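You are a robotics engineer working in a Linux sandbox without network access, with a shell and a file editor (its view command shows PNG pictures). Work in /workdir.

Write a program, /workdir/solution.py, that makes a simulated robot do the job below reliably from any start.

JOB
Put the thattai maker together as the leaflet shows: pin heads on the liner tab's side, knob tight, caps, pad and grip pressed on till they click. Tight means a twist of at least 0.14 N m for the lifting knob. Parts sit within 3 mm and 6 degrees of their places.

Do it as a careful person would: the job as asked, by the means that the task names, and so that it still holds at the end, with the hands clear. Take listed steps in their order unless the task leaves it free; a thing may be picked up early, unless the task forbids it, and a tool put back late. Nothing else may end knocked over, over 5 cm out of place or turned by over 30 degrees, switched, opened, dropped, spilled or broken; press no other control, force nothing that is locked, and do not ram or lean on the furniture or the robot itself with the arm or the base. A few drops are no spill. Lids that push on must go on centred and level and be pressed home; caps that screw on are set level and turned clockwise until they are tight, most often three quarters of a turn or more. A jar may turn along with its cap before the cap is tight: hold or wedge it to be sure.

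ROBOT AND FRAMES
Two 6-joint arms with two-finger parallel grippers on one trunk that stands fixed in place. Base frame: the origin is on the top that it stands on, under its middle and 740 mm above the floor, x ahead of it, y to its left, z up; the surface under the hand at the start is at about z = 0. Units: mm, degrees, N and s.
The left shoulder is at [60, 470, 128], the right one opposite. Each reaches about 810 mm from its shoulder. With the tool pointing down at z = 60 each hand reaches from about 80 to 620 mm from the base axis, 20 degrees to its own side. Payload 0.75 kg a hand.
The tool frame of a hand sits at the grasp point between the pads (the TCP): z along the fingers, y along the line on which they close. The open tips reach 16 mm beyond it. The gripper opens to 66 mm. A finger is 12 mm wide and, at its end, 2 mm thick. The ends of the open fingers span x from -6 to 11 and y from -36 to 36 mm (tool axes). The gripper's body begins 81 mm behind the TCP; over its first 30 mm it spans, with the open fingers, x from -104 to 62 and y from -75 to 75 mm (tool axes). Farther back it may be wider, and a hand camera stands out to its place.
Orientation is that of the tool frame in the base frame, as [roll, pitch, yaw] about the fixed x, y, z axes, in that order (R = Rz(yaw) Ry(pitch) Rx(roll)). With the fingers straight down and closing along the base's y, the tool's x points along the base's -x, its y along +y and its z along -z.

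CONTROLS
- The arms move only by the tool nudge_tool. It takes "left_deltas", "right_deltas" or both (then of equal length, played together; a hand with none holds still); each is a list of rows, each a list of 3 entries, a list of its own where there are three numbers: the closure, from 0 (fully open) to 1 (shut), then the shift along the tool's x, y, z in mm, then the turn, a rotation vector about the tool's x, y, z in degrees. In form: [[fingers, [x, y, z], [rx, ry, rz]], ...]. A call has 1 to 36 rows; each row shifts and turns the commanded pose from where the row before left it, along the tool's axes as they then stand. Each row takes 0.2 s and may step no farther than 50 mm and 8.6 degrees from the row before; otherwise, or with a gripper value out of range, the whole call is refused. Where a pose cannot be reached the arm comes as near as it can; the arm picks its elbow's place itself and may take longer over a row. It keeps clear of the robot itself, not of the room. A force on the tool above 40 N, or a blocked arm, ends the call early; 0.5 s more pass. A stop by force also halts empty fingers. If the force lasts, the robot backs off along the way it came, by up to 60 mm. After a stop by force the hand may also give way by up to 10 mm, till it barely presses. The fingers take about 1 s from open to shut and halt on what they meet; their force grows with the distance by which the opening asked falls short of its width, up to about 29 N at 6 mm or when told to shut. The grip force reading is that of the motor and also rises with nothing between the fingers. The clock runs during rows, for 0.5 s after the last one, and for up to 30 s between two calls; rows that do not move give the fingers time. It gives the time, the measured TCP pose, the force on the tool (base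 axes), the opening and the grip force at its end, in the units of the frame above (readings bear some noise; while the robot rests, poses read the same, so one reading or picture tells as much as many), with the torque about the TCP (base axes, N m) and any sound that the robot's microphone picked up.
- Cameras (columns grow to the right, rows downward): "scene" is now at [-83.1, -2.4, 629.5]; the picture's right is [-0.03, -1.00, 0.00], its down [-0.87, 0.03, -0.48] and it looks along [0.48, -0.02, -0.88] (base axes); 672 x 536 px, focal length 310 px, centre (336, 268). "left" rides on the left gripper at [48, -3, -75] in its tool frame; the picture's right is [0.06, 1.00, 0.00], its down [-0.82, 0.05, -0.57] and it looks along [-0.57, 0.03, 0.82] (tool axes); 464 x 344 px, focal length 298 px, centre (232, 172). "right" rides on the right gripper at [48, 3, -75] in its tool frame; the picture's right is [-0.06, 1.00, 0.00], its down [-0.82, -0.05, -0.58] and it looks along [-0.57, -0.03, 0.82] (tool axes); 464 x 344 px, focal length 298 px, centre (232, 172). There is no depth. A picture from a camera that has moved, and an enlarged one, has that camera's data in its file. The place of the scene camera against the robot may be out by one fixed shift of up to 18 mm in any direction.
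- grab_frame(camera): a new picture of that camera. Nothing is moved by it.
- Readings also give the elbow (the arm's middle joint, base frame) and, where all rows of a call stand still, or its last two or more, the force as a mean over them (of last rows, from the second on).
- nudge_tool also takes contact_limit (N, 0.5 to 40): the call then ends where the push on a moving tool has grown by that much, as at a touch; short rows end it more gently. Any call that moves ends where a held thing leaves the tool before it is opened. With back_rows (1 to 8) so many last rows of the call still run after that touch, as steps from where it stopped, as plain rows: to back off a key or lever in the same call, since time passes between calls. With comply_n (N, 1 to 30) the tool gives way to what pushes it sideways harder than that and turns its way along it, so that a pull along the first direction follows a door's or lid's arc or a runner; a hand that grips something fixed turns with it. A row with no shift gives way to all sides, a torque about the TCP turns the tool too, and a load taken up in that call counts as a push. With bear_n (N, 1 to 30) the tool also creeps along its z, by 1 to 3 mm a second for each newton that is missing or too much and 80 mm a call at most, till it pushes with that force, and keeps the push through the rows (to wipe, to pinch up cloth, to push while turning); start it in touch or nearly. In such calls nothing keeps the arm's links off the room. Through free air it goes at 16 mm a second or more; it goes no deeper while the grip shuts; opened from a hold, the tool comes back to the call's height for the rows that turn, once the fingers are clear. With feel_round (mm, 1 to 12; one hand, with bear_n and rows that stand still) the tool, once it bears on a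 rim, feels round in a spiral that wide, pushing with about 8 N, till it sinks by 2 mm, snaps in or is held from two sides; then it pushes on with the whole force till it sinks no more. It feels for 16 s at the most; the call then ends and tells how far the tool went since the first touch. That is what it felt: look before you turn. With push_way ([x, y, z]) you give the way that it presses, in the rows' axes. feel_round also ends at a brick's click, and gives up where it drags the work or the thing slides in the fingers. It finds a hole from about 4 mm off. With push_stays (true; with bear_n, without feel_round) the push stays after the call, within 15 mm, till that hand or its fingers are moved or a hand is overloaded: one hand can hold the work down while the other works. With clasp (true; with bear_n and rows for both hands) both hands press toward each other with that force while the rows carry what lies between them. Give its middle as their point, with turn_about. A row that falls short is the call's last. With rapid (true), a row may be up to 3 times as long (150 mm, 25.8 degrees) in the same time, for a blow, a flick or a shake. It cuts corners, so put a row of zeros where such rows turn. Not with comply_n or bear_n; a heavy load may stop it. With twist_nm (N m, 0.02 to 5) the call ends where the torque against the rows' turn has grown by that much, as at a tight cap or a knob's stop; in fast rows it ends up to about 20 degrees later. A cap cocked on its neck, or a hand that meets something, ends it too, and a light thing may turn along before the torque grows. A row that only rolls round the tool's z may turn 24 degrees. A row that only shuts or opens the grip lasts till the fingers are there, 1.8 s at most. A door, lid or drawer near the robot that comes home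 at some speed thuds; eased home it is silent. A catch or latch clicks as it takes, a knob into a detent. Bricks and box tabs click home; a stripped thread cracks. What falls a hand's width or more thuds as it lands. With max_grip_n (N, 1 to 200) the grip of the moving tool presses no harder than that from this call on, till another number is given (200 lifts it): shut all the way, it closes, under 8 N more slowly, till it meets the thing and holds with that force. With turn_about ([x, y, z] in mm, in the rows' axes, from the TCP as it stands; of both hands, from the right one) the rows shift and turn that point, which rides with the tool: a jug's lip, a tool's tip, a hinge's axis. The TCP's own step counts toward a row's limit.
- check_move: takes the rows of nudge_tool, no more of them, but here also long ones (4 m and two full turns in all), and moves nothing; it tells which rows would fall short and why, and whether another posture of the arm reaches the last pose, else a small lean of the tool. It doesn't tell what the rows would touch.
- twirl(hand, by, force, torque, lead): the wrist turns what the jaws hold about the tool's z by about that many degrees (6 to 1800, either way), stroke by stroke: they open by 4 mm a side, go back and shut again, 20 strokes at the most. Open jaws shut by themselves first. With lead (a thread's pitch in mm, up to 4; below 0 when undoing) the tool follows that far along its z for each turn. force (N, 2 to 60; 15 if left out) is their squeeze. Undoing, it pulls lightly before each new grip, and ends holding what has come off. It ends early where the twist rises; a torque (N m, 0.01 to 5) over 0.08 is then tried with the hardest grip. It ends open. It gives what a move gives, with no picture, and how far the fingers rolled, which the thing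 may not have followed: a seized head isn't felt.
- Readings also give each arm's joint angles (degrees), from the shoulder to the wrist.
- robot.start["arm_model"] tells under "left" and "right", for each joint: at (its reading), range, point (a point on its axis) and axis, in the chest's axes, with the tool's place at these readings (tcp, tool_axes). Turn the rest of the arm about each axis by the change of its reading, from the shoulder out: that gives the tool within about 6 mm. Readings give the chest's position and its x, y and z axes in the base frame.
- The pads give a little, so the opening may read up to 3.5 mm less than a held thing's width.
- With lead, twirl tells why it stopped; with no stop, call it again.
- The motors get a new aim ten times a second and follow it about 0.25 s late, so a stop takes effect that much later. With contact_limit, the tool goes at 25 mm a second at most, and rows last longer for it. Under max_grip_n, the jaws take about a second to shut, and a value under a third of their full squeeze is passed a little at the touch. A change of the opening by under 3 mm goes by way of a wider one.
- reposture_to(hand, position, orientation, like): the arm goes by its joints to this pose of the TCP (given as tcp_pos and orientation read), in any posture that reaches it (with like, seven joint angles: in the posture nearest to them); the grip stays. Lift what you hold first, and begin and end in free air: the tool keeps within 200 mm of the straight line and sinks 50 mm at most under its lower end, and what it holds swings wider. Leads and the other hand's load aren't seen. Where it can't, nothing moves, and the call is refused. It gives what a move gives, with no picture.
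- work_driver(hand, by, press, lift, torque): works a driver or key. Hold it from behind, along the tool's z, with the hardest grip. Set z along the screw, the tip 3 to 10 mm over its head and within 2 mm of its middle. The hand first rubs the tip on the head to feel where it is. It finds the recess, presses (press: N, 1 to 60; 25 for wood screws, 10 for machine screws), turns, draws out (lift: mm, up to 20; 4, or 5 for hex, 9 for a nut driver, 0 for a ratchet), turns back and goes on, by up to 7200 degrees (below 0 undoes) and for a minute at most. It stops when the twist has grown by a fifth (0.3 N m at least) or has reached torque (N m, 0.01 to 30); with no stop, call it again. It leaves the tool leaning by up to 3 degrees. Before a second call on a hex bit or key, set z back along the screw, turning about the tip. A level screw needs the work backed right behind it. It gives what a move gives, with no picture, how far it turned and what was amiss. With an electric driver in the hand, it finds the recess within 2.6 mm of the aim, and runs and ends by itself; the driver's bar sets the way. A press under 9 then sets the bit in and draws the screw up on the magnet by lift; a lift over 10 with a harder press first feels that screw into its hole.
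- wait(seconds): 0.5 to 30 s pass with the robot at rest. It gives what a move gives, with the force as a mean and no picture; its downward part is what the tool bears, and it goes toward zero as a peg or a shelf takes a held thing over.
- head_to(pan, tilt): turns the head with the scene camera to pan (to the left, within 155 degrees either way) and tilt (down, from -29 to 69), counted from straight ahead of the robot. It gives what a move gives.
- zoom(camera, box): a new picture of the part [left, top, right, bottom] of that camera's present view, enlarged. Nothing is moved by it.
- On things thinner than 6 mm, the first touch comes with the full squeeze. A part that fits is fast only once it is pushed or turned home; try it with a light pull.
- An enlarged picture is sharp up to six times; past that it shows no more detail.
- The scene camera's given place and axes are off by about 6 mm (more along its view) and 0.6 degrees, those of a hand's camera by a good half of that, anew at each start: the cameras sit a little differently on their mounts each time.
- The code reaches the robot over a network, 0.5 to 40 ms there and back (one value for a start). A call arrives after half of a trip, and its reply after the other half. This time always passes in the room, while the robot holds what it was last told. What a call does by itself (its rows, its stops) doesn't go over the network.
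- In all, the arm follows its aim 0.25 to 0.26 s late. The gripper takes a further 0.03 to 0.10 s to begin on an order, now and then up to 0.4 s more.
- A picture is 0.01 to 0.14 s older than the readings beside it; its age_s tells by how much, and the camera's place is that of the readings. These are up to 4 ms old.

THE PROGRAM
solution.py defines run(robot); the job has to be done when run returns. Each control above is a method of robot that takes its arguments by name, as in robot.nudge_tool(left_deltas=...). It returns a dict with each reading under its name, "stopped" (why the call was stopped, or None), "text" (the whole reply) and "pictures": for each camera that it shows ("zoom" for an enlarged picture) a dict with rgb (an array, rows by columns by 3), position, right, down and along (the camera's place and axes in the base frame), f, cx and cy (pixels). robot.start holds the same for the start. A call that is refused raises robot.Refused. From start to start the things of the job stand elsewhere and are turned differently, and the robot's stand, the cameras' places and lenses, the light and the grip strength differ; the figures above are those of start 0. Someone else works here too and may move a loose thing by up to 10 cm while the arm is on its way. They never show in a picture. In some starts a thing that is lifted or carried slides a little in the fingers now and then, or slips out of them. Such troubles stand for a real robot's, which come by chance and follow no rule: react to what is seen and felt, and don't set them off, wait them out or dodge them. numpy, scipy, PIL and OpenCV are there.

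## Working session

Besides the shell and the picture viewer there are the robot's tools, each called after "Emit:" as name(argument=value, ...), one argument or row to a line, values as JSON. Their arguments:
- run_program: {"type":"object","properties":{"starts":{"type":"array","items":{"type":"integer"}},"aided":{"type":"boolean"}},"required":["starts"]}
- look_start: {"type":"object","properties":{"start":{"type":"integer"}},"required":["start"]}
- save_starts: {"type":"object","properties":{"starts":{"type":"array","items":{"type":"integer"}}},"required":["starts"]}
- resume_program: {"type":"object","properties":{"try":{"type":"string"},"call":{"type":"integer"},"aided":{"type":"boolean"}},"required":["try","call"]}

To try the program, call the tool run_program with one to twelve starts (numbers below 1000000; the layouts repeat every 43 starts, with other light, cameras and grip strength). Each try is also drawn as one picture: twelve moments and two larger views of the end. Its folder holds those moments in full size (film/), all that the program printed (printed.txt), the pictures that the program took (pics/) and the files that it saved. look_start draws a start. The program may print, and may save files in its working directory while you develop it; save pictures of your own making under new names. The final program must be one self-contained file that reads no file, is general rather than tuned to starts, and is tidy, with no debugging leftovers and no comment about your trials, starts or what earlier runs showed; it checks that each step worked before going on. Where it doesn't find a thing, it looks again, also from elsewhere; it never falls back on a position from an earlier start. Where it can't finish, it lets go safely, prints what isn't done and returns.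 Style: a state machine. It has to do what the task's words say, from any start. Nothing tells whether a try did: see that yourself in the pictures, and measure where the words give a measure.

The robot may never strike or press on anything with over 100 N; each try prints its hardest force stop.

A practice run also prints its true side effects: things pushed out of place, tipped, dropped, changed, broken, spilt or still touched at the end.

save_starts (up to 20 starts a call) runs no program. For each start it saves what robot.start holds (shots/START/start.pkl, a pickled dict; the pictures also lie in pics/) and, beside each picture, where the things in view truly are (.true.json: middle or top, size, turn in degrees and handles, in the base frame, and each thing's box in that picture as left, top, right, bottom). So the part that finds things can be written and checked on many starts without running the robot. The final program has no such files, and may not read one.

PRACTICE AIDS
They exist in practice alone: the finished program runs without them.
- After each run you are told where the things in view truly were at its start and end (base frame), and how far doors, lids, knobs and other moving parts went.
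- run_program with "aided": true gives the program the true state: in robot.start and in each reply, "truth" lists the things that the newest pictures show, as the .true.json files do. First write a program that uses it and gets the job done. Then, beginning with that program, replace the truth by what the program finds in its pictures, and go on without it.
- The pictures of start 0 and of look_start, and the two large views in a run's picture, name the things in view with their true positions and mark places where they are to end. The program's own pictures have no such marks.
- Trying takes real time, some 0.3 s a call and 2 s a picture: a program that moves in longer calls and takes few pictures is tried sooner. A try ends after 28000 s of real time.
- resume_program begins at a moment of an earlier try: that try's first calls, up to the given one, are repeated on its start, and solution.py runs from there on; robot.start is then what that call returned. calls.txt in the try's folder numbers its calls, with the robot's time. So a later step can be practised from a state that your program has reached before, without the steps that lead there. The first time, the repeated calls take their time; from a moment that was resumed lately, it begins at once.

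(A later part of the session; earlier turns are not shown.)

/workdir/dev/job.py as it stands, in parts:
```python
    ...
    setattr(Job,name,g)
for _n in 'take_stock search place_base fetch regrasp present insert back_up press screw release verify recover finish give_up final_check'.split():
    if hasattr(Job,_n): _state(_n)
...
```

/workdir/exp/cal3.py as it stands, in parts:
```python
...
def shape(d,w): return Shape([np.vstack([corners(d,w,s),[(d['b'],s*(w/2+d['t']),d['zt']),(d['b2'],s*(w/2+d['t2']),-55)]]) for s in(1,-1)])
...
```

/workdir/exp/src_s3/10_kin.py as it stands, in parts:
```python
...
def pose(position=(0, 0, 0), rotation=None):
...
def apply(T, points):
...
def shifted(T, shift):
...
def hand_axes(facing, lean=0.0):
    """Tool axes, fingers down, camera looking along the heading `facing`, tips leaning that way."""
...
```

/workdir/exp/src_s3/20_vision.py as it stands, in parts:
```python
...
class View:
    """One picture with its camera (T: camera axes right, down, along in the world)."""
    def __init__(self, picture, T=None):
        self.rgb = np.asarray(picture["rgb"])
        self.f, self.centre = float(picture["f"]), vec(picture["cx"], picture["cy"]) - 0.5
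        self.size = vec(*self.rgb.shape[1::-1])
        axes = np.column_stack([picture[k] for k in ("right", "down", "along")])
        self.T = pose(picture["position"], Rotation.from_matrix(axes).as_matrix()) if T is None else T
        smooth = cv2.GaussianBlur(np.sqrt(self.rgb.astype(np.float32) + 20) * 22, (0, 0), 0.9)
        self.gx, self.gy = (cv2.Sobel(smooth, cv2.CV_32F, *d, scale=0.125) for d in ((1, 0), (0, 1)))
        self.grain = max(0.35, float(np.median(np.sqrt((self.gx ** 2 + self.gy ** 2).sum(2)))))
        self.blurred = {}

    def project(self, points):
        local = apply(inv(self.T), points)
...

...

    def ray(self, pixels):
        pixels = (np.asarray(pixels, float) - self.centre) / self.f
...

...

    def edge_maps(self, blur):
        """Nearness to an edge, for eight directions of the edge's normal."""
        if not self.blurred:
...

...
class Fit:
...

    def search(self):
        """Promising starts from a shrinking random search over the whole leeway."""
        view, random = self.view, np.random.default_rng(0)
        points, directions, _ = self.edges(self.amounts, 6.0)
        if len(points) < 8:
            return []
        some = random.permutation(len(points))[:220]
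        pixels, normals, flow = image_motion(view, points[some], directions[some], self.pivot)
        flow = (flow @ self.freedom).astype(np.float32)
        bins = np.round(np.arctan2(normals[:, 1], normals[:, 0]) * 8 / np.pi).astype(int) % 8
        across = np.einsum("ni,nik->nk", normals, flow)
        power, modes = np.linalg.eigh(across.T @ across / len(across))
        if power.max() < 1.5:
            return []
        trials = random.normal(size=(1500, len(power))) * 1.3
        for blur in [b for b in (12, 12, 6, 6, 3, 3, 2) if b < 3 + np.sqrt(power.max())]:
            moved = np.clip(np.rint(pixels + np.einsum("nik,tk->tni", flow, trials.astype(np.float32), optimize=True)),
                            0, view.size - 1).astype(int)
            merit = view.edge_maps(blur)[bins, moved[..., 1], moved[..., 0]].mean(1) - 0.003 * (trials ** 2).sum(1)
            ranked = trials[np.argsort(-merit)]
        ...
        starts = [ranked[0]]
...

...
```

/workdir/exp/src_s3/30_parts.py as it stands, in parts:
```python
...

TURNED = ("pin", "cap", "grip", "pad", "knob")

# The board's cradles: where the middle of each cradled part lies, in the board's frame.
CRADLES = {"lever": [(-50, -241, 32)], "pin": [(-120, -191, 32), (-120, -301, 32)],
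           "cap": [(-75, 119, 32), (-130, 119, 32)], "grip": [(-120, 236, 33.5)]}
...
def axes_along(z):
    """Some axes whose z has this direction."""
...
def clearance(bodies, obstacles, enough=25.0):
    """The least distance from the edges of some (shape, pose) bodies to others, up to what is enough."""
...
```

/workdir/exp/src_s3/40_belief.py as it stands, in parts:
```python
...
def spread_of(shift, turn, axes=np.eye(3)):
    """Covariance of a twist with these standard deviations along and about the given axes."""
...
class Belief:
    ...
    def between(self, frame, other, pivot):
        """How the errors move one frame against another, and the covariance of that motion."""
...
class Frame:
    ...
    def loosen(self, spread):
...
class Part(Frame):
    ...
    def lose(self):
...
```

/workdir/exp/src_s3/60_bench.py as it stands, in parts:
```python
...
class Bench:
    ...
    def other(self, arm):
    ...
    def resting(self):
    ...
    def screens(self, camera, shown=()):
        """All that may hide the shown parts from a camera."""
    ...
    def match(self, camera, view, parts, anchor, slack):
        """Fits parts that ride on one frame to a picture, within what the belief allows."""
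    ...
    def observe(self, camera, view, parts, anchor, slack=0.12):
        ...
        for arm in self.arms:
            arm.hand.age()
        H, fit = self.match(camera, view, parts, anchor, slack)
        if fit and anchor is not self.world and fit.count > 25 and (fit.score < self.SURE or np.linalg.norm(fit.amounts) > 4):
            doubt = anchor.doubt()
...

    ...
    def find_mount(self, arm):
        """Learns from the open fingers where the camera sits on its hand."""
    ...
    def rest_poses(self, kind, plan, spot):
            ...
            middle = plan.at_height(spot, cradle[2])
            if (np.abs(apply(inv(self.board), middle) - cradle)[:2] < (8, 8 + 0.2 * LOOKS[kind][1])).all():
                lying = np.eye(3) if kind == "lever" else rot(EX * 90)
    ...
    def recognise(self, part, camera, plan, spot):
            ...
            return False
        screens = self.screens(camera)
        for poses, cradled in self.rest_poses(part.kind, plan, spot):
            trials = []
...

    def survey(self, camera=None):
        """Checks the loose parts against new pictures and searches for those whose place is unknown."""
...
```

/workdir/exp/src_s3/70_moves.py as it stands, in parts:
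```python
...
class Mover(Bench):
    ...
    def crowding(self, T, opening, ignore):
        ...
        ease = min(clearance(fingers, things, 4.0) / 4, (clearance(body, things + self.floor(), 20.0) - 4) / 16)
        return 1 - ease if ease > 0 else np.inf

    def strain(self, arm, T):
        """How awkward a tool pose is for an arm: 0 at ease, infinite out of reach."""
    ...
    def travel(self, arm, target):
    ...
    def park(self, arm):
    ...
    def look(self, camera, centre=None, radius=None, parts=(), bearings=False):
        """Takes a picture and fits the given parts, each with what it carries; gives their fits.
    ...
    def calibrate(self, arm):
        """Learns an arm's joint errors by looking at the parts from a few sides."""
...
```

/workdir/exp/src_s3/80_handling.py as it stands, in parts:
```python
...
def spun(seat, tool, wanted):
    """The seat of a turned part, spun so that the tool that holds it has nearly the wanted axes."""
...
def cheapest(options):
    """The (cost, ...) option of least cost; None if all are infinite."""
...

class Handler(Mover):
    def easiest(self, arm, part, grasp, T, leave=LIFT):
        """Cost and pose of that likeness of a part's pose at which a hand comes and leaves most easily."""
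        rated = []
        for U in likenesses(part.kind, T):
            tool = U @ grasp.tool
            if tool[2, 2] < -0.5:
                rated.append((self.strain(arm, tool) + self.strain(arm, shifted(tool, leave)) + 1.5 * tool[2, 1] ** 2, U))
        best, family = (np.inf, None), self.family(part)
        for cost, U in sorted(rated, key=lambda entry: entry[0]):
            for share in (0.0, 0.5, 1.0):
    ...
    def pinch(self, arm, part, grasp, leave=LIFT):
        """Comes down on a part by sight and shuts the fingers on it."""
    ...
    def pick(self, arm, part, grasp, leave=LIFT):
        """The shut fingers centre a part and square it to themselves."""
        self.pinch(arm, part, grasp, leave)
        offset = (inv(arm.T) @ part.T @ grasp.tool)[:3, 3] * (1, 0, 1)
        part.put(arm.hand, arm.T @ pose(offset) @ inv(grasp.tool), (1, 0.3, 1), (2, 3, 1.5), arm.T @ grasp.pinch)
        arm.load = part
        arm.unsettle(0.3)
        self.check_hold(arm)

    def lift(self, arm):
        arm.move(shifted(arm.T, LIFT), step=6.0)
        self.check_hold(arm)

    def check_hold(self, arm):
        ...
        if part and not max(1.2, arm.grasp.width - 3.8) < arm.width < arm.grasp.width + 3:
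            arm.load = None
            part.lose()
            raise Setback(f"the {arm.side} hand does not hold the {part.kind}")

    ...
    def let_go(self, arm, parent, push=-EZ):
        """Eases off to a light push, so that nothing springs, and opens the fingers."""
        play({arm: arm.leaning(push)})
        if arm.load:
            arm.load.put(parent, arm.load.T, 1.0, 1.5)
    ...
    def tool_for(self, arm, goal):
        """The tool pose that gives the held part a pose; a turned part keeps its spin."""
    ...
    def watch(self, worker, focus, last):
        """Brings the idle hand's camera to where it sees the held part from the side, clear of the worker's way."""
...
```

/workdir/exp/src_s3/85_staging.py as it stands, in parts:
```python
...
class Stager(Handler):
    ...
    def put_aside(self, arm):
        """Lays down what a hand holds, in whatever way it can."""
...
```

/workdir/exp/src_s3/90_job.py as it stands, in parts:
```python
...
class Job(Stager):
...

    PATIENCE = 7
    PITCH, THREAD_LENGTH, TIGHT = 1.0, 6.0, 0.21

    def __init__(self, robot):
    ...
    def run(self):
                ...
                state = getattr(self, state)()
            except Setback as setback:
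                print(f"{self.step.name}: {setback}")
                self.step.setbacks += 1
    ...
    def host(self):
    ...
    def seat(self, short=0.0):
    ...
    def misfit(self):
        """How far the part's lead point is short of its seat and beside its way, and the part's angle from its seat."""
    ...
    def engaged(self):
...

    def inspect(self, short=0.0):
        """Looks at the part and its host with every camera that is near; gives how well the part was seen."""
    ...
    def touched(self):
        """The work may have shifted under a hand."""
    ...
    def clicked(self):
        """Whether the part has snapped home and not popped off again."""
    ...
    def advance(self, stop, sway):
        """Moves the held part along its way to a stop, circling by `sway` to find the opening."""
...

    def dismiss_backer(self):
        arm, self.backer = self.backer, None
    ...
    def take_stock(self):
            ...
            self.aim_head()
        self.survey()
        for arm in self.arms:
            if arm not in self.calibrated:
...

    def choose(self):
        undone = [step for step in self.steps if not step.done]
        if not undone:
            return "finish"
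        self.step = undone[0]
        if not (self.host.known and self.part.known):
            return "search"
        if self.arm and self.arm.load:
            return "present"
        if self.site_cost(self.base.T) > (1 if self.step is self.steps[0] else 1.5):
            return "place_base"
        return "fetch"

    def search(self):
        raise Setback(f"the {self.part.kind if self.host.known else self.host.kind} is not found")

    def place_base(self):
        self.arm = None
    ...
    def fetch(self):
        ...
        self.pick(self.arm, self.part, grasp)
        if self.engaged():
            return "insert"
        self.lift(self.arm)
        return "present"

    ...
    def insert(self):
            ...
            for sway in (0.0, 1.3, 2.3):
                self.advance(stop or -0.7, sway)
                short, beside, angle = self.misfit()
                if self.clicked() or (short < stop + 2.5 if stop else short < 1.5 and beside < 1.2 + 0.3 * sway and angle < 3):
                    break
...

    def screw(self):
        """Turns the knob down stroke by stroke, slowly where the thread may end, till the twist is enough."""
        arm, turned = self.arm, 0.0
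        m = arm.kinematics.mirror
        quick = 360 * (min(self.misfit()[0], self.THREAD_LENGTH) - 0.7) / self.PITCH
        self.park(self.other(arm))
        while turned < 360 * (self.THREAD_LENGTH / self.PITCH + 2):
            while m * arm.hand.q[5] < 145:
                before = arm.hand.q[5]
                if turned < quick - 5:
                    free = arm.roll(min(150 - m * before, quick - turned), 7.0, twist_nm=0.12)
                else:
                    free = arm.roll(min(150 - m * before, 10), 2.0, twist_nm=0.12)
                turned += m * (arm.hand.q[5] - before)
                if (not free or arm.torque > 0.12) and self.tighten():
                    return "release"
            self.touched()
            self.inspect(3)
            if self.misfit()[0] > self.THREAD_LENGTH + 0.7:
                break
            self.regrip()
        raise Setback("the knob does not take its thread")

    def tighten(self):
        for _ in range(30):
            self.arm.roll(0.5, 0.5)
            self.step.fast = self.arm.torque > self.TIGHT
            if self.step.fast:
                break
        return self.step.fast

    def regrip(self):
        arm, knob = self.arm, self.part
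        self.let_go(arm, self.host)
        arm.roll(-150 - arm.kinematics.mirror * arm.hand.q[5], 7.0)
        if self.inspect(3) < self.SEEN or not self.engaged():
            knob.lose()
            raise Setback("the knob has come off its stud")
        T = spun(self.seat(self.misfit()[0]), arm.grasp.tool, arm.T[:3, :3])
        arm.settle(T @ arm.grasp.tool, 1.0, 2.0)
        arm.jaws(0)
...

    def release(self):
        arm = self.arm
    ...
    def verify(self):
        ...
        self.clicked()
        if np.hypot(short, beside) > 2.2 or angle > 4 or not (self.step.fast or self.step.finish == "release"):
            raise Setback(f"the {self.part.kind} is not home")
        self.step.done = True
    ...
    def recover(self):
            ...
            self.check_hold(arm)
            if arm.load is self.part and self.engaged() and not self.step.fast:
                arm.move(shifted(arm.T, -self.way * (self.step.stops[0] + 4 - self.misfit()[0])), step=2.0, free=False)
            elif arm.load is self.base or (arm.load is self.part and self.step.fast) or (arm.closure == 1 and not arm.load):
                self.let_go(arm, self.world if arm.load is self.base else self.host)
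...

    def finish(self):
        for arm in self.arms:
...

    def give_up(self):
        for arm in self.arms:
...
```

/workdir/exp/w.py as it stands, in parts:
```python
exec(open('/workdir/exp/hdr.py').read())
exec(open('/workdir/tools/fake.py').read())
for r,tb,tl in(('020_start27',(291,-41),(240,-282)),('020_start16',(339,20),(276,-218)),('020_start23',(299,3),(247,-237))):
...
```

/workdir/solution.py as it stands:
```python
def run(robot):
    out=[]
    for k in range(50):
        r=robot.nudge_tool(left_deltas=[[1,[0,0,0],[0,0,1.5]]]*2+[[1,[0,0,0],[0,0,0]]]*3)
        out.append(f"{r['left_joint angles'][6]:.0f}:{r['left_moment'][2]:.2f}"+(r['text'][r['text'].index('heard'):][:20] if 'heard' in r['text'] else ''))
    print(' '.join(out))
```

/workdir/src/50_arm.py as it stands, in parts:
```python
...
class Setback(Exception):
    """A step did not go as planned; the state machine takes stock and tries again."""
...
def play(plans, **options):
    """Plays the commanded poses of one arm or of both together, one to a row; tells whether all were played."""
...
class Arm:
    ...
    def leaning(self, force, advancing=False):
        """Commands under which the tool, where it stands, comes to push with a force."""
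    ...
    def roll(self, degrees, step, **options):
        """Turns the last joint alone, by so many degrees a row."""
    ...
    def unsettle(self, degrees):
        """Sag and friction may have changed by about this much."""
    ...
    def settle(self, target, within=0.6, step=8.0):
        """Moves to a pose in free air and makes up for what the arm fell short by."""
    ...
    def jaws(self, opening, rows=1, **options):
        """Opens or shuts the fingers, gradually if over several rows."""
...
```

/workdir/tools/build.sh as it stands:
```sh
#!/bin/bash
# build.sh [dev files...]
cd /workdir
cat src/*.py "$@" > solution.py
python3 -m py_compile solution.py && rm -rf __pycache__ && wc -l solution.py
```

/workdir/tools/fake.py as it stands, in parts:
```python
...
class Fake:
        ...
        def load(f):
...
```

View /workdir/pics/m.png

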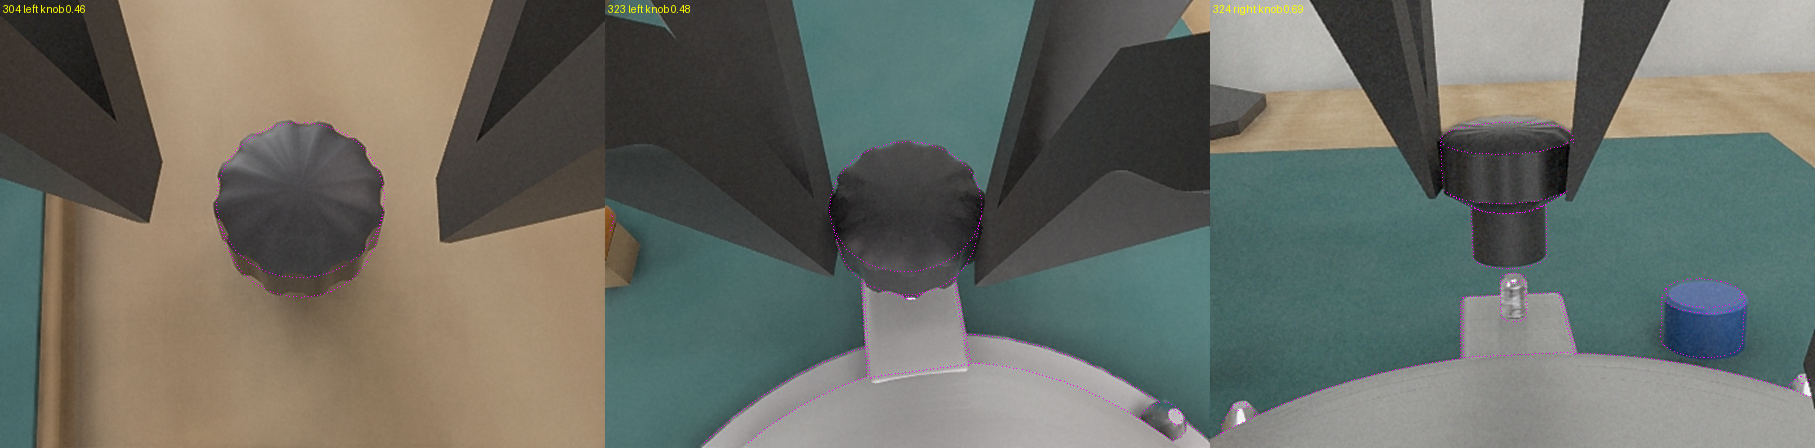

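```bash
cd /workdir && cat > /tmp/e2.py <<'EOF'
import sys; sys.path.insert(0,'/workdir/tools'); from ed import *
# F: coarse view for the knob
between(VIS,'        axes = np.column_stack([picture[k]','        smooth = cv2','''        if T is None:
            axes = np.column_stack([picture[k] for k in ("right", "down", "along")])
            T = pose(picture["position"], Rotation.from_matrix(axes).as_matrix())
        self.T = T
''')
sub(VIS,'''    def project(self, points):''','''    def coarse(self, point, density):
        """This view with no more than so many pixels to the mm at a point."""
        factor = density * max(self.project(point)[1], 50) / self.f
        if factor > 0.9:
            return self
        rgb = cv2.resize(self.rgb, None, fx=factor, fy=factor, interpolation=cv2.INTER_AREA)
        cx, cy = (self.centre + 0.5) * factor
        return View(dict(rgb=rgb, f=self.f * factor, cx=cx, cy=cy), self.T)

    def project(self, points):''')
between(VIS,'    def ray(self, pixels):','    def edge_maps','')
sub(PAR,'''TURNED = ("pin", "cap", "grip", "pad", "knob")
''','''TURNED = ("pin", "cap", "grip", "pad", "knob")
WEIGHTS = {"plate": 6.0}  # N, where it makes the arm sag
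DETAIL = {"knob": 1.5}  # pixels to the mm at which flutes no longer show
''')
sub(BEN,'''            arm.hand.age()
        H, fit =''','''            arm.hand.age()
        view = view.coarse(parts[0].middle, DETAIL.get(parts[0].kind, np.inf)) if len(parts) == 1 else view
        H, fit =''')
sub(BEN,'''        screens = self.screens(camera)
        for poses, cradled''','''        view, screens = view.coarse(spot, DETAIL.get(part.kind, np.inf)), self.screens(camera)
        for poses, cradled''')
# D: board from cradles
sub(BEN,'''    def survey(self, camera=None):''','''    def square_board(self):
        """The parts in their cradles tell more exactly where the board lies."""
        offsets = [(apply(inv(self.board), part.middle) - cradle) * (1, 1, 0) for part in self.resting() for cradle in CRADLES.get(part.kind, ())]
        offsets = [offset for offset in offsets if np.linalg.norm(offset) < 20]
        if len(offsets) > 3:
            self.board = self.board @ pose(np.median(offsets, axis=0))

    def survey(self, camera=None):''')
sub(BEN,'< (8, 8 + 0.2 * LOOKS[kind][1])).all()','< (14, 10 + 0.2 * LOOKS[kind][1])).all()')
sub(MOV,'''        return 1 - ease if ease > 0 else np.inf
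''','''        beside_board = 1 - clearance(fingers, [(BOARD, self.board)], 10.0) / 10 if T[2, 3] < TIP_Z + BOARD_TOP - 2 else 0.0
        return 1 - ease + 4 * beside_board ** 2 if ease > 0 else np.inf
''')
sub(HAN,'''class Handler(Mover):
''','''class Handler(Mover):
    def __init__(self, robot):
        super().__init__(robot)
        self.misses = []

    def ill_luck(self, tool):
        """A cost for a tool pose like those at which the fingers have failed."""
        return sum(np.exp(-(distance / 25) ** 2 - (angle / 20) ** 2) for distance, angle in (gap(tool, T) for T in self.misses))

''')
sub(HAN,'''rated.append((self.strain(arm, tool) + self.strain(arm, shifted(tool, leave)) + 1.5 * tool[2, 1] ** 2, U))''',
'''strain = self.strain(arm, tool) + self.strain(arm, shifted(tool, leave))
                rated.append((strain + 1.5 * tool[2, 1] ** 2 + self.ill_luck(tool), U))''')
sub(HAN,'''        self.pinch(arm, part, grasp, leave)
        offset =''','''        self.misses.append(part.T @ grasp.tool)
        self.pinch(arm, part, grasp, leave)
        offset =''')
sub(HAN,'''        arm.unsettle(0.3)
        self.check_hold(arm)

    def lift(self, arm):
''','''        arm.unsettle(0.3)
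        self.check_hold(arm)
        self.misses.pop()

    def lift(self, arm):
        arm.weight = WEIGHTS.get(arm.load.kind, 0.0)
''')
sub(HAN,'''            arm.load = None
            part.lose()
            raise Setback(f"the {arm.side} hand does''','''            arm.load, arm.weight = None, 0.0
            part.lose()
            raise Setback(f"the {arm.side} hand does''')
sub(HAN,'''        play({arm: arm.leaning(push)})
''','''        arm.weight = 0.0
        play({arm: arm.leaning(push)})
''')
# job
sub(JOB,'''    PITCH, THREAD_LENGTH, TIGHT = 1.0, 6.0, 0.21''','''    PITCH, THREAD_LENGTH = 1.0, 6.0
    TIGHT = 0.27  # N m as read, of which the wrist's own friction takes up to 0.08''')
sub(JOB,'''            except Setback as setback:
                print(f"{self.step.name}: {setback}")''','''            except (Setback, np.linalg.LinAlgError) as setback:
                print(f"{self.step.name}: {setback}")''')
between(JOB,'''        self.survey()
        for arm in self.arms:''','    def choose','''        if self.host.known and not self.part.known:
            self.find_at_seat(self.head)
        self.survey()
        for arm in self.arms:
            if arm not in self.calibrated:
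                self.find_mount(arm)
                self.calibrate(arm)
                self.calibrated.append(arm)
        self.square_board()
        return "choose"

''')
sub(JOB,'''    def dismiss_backer(self):''','''    def find_at_seat(self, camera):
        """A part that has left the fingers may have stayed on its way in."""
        part, trials = self.part, []
        view = camera.view(apply(self.seat(self.step.stops[0] / 2), part.shape.middle), part.shape.radius + 40)
        for short in np.arange(0, self.step.stops[0] - 5, 6.0) if view else ():
            part.put(self.host, self.seat(short), (1, 1, 4), 2, pose(part.middle, axes_along(self.way)))
            fit = self.match(camera, view.coarse(part.middle, DETAIL.get(part.kind, np.inf)), [part], part, 0.3)[1]
            if fit and fit.count > 25 and fit.score > self.SURE:
                trials.append((-fit.score, fit.motion @ part.T))
        part.lose()
        if trials:
            part.put(self.host, cheapest(trials)[1], 2, 3)

    def dismiss_backer(self):''')
sub(JOB,'''part.put(self.host, self.seat(short), (1, 1, 4), 2, pose(part.middle, axes_along(self.way)))''','''part.put(self.host, self.seat(short), (1, 1, 4), 2, pose(self.seat(short)[:3, 3], axes_along(self.way)))''')
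between(JOB,'    def search(self):','    def place_base','''    def search(self):
        """Looks for what is lost with the hands' cameras, from place after place."""
        for (x, y, facing), arm in itertools.product(self.LOOKOUTS, self.arms):
            m = arm.kinematics.mirror
            target = pose((x, -m * y, 190 + 15 * (self.step.setbacks % 3)), hand_axes(m * facing))
            if self.strain(arm, target) < 1:
                self.park(self.other(arm))
                self.travel(arm, target)
                arm.jaws(FULL_OPENING)
                self.look(arm.camera, bearings=True)
                if self.host.known and not self.part.known:
                    self.find_at_seat(arm.camera)
                self.survey(arm.camera)
                if self.host.known and self.part.known:
                    return "choose"
        self.step.setbacks += 2
        raise Setback(f"the {self.part.kind if self.host.known else self.host.kind} is not found")

''')
sub(JOB,'''    PATIENCE = 7
''','''    PATIENCE = 7
    LOOKOUTS = ((280, 140, 90), (400, 120, 150), (200, 260, 0), (330, 260, 180), (280, 300, -60), (400, 60, 20))
''')
sub(JOB,'''        if not (self.host.known and self.part.known):
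            return "search"
        if self.arm and self.arm.load:
            return "present"
''','''        if self.arm and self.arm.load:
            if self.host.known:
                return "present"
            self.put_aside(self.arm)
        if not (self.host.known and self.part.known):
            return "search"
''')
sub(JOB,'''                self.advance(stop or -0.7, sway)
                short, beside, angle = self.misfit()
                if self.clicked() or (short < stop + 2.5 if stop else short < 1.5 and beside < 1.2 + 0.3 * sway and angle < 3):''',
'''                self.advance(stop or -1.2 - 0.6 * sway, sway)
                short, beside, angle = self.misfit()
                if self.clicked() or (short < stop + 2.5 if stop else short < 1.5 and beside < 1.5 + 0.35 * sway and angle < 3):''')
between(JOB,'    def screw(self):','    def release(self):','''    def screw(self):
        """Turns the knob down stroke by stroke, slowly where the thread may end, till the twist is enough."""
        arm, m = self.arm, self.arm.kinematics.mirror
        left = 360 * min(self.misfit()[0], self.THREAD_LENGTH) / self.PITCH
        while left > -720:
            while m * arm.hand.q[5] < 145:
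                before = m * arm.hand.q[5]
                if left > 290:
                    free = arm.roll(min(150 - before, left - 280), 7.0, twist_nm=0.12)
                else:
                    free = arm.roll(min(150 - before, 10), 2.0, twist_nm=0.12)
                left -= m * arm.hand.q[5] - before
                if (not free or arm.torque > 0.12) and self.tighten():
                    return "release"
            self.regrip(max(left, 0) * self.PITCH / 360)
        raise Setback("the knob does not take its thread")

    def tighten(self):
        """Turns on by small steps while the twist rises; tells whether it came to be enough."""
        twists = [self.arm.torque]
        for _ in range(40):
            self.arm.roll(1.2, 0.6)
            twists = twists[-2:] + [self.arm.torque]
            if len(twists) == 3 and not 0.1 < np.mean(twists) < self.TIGHT:
                break
        self.step.fast = np.mean(twists) >= self.TIGHT
        return self.step.fast

    def regrip(self, short):
        """Lets go, turns the wrist back and takes the knob again, which stands so far short of its seat."""
        arm, knob = self.arm, self.part
        self.let_go(arm, self.host)
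        arm.roll(-150 - arm.kinematics.mirror * arm.hand.q[5], 7.0)
        self.touched()
        knob.put(self.host, self.seat(short), (0.2, 0.2, 0.7), 0.3)
        if self.inspect(short) < self.SEEN or not self.engaged():
            knob.lose()
            raise Setback("the knob has come off its stud")
        T = spun(self.seat(short), arm.grasp.tool, arm.T[:3, :3])
        arm.settle(T @ arm.grasp.tool, 1.0, 2.0)
        arm.jaws(0)
        knob.put(arm.hand, T, 0.7, 1.0)
        arm.load = knob
        self.check_hold(arm)

''')
sub(JOB,'''        if np.hypot(short, beside) > 2.2 or angle > 4 or not (self.step.fast or self.step.finish == "release"):''',
'''        if np.hypot(short, beside) > (3.5 if self.step.fast else 2.4) or angle > 5 or not (self.step.fast or self.step.finish == "release"):''')
EOF
python3 /tmp/e2.py; grep -n "ray(\|on_level" src/*.py | head
```

```text
src/10_kin.py:16:    return np.array(xyz, float)
src/10_kin.py:20:    v = np.asarray(v, float)
src/10_kin.py:30:    return cv2.Rodrigues(np.radians(np.asarray(rotvec, float)))[0]
src/10_kin.py:50:    return np.asarray(points, float) @ T[:3, :3].T + T[:3, 3]
src/10_kin.py:83:JOINT_RANGE = np.array([[-45, 130], [-40, 68], [24, 174], [-168, 168], [12, 123], [-171, 171]], float)
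src/10_kin.py:102:        points = np.array([self.shoulder, self.shoulder, elbow, wrist, wrist, wrist])
src/10_kin.py:103:        axes = np.array([m * EZ, waist[:, 1], waist[:, 1], m * fore[:, 2], rolled[:, 1], m * tool[:, 2]])
src/20_vision.py:8:    signs = np.array([(i, j, k) for i in (-1, 1) for j in (-1, 1) for k in (-1, 1)])
src/20_vision.py:84:        self.rgb = np.asarray(picture["rgb"])
src/20_vision.py:119:            self.blurred[0] = np.array([
```

```bash
cd /workdir && cat > /tmp/e3.py <<'EOF'
import sys; sys.path.insert(0,'/workdir/tools'); from ed import *
sub(JOB,'''    def inspect(self, short=0.0):''','''    def caught(self):
        """Whether the part can no longer be drawn back."""
        return self.step.fast or (self.step.finish == "screw" and self.engaged() and self.misfit()[0] < self.THREAD_LENGTH - 1)

    def home(self, allowance=0.0):
        short, beside, angle = self.misfit()
        return np.hypot(short, beside) < allowance + (3.5 if self.step.fast else 2.4) and angle < 5 + allowance

    def inspect(self, short=0.0):''')
between(JOB,'''        short, beside, angle = self.misfit()
        self.clicked()
''','''            raise Setback(f"the {self.part.kind} is not home")''','''        if not ((self.clicked() or self.step.finish == "release") and self.home()):
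''')
sub(JOB,'''self.engaged() and not self.step.fast:''','''self.engaged() and not self.caught():''')
sub(JOB,'''(arm.load is self.part and self.step.fast)''','''(arm.load is self.part and self.caught())''')
sub(JOB,'''            return "finish"
        self.step = undone[0]''','''            return "review"
        self.step = undone[0]''')
between(JOB,'    def finish(self):','    def give_up','''    def review(self):
        """A last look at each part of the work, with the hands clear."""
        for arm in self.arms:
            self.park(arm)
        for self.step in self.steps:
            self.part.loosen(spread_of(0.7, 0.7))
            fit = self.look(self.head, self.part.middle, self.part.shape.radius + 45, [self.base, self.part])[1]
            if fit and fit.count > 40 and (fit.score < self.SEEN - 0.1 or not self.home(2.0)):
                self.step.done = self.step.fast = False
                self.part.lose()
                raise Setback(f"the {self.part.kind} has left its place")
        print("The thattai maker is put together.")

''')
sub(JOB,'''        if self.engaged():
            return "insert"
''','''        if self.engaged():
            self.watch(self.arm, apply(self.part.T, self.step.lead), self.tool_for(self.arm, self.seat()))
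            return "insert"
''')
sub('/workdir/dev/log.py','finish give_up final_check','review give_up')
EOF
python3 /tmp/e3.py; tools/build.sh dev/log.py dev/job.py && timeout 300 python3 exp/dry.py 22 2>&1 | tail -5
```

```text
2067 solution.py
22 992s cpu17 slid1 laid0 OK
Traceback (most recent call last):
  File "/tmp/e3.py", line 40, in <module>
    sub('/workdir/dev/log.py','finish give_up final_check','review give_up')
    ~~~^^^^^^^^^^^^^^^^^^^^^^^^^^^^^^^^^^^^^^^^^^^^^^^^^^^^^^^^^^^^^^^^^^^^^
  File "/workdir/tools/ed.py", line 3, in sub
    assert old in s, (path, old[:60])
           ^^^^^^^^
AssertionError: ('/workdir/dev/log.py', 'finish give_up final_check')
```

```bash
cd /workdir && sed -i 's/recover finish give_up final_check/recover review give_up/' dev/job.py && tools/build.sh dev/log.py dev/job.py
```

```text
2067 solution.py
```

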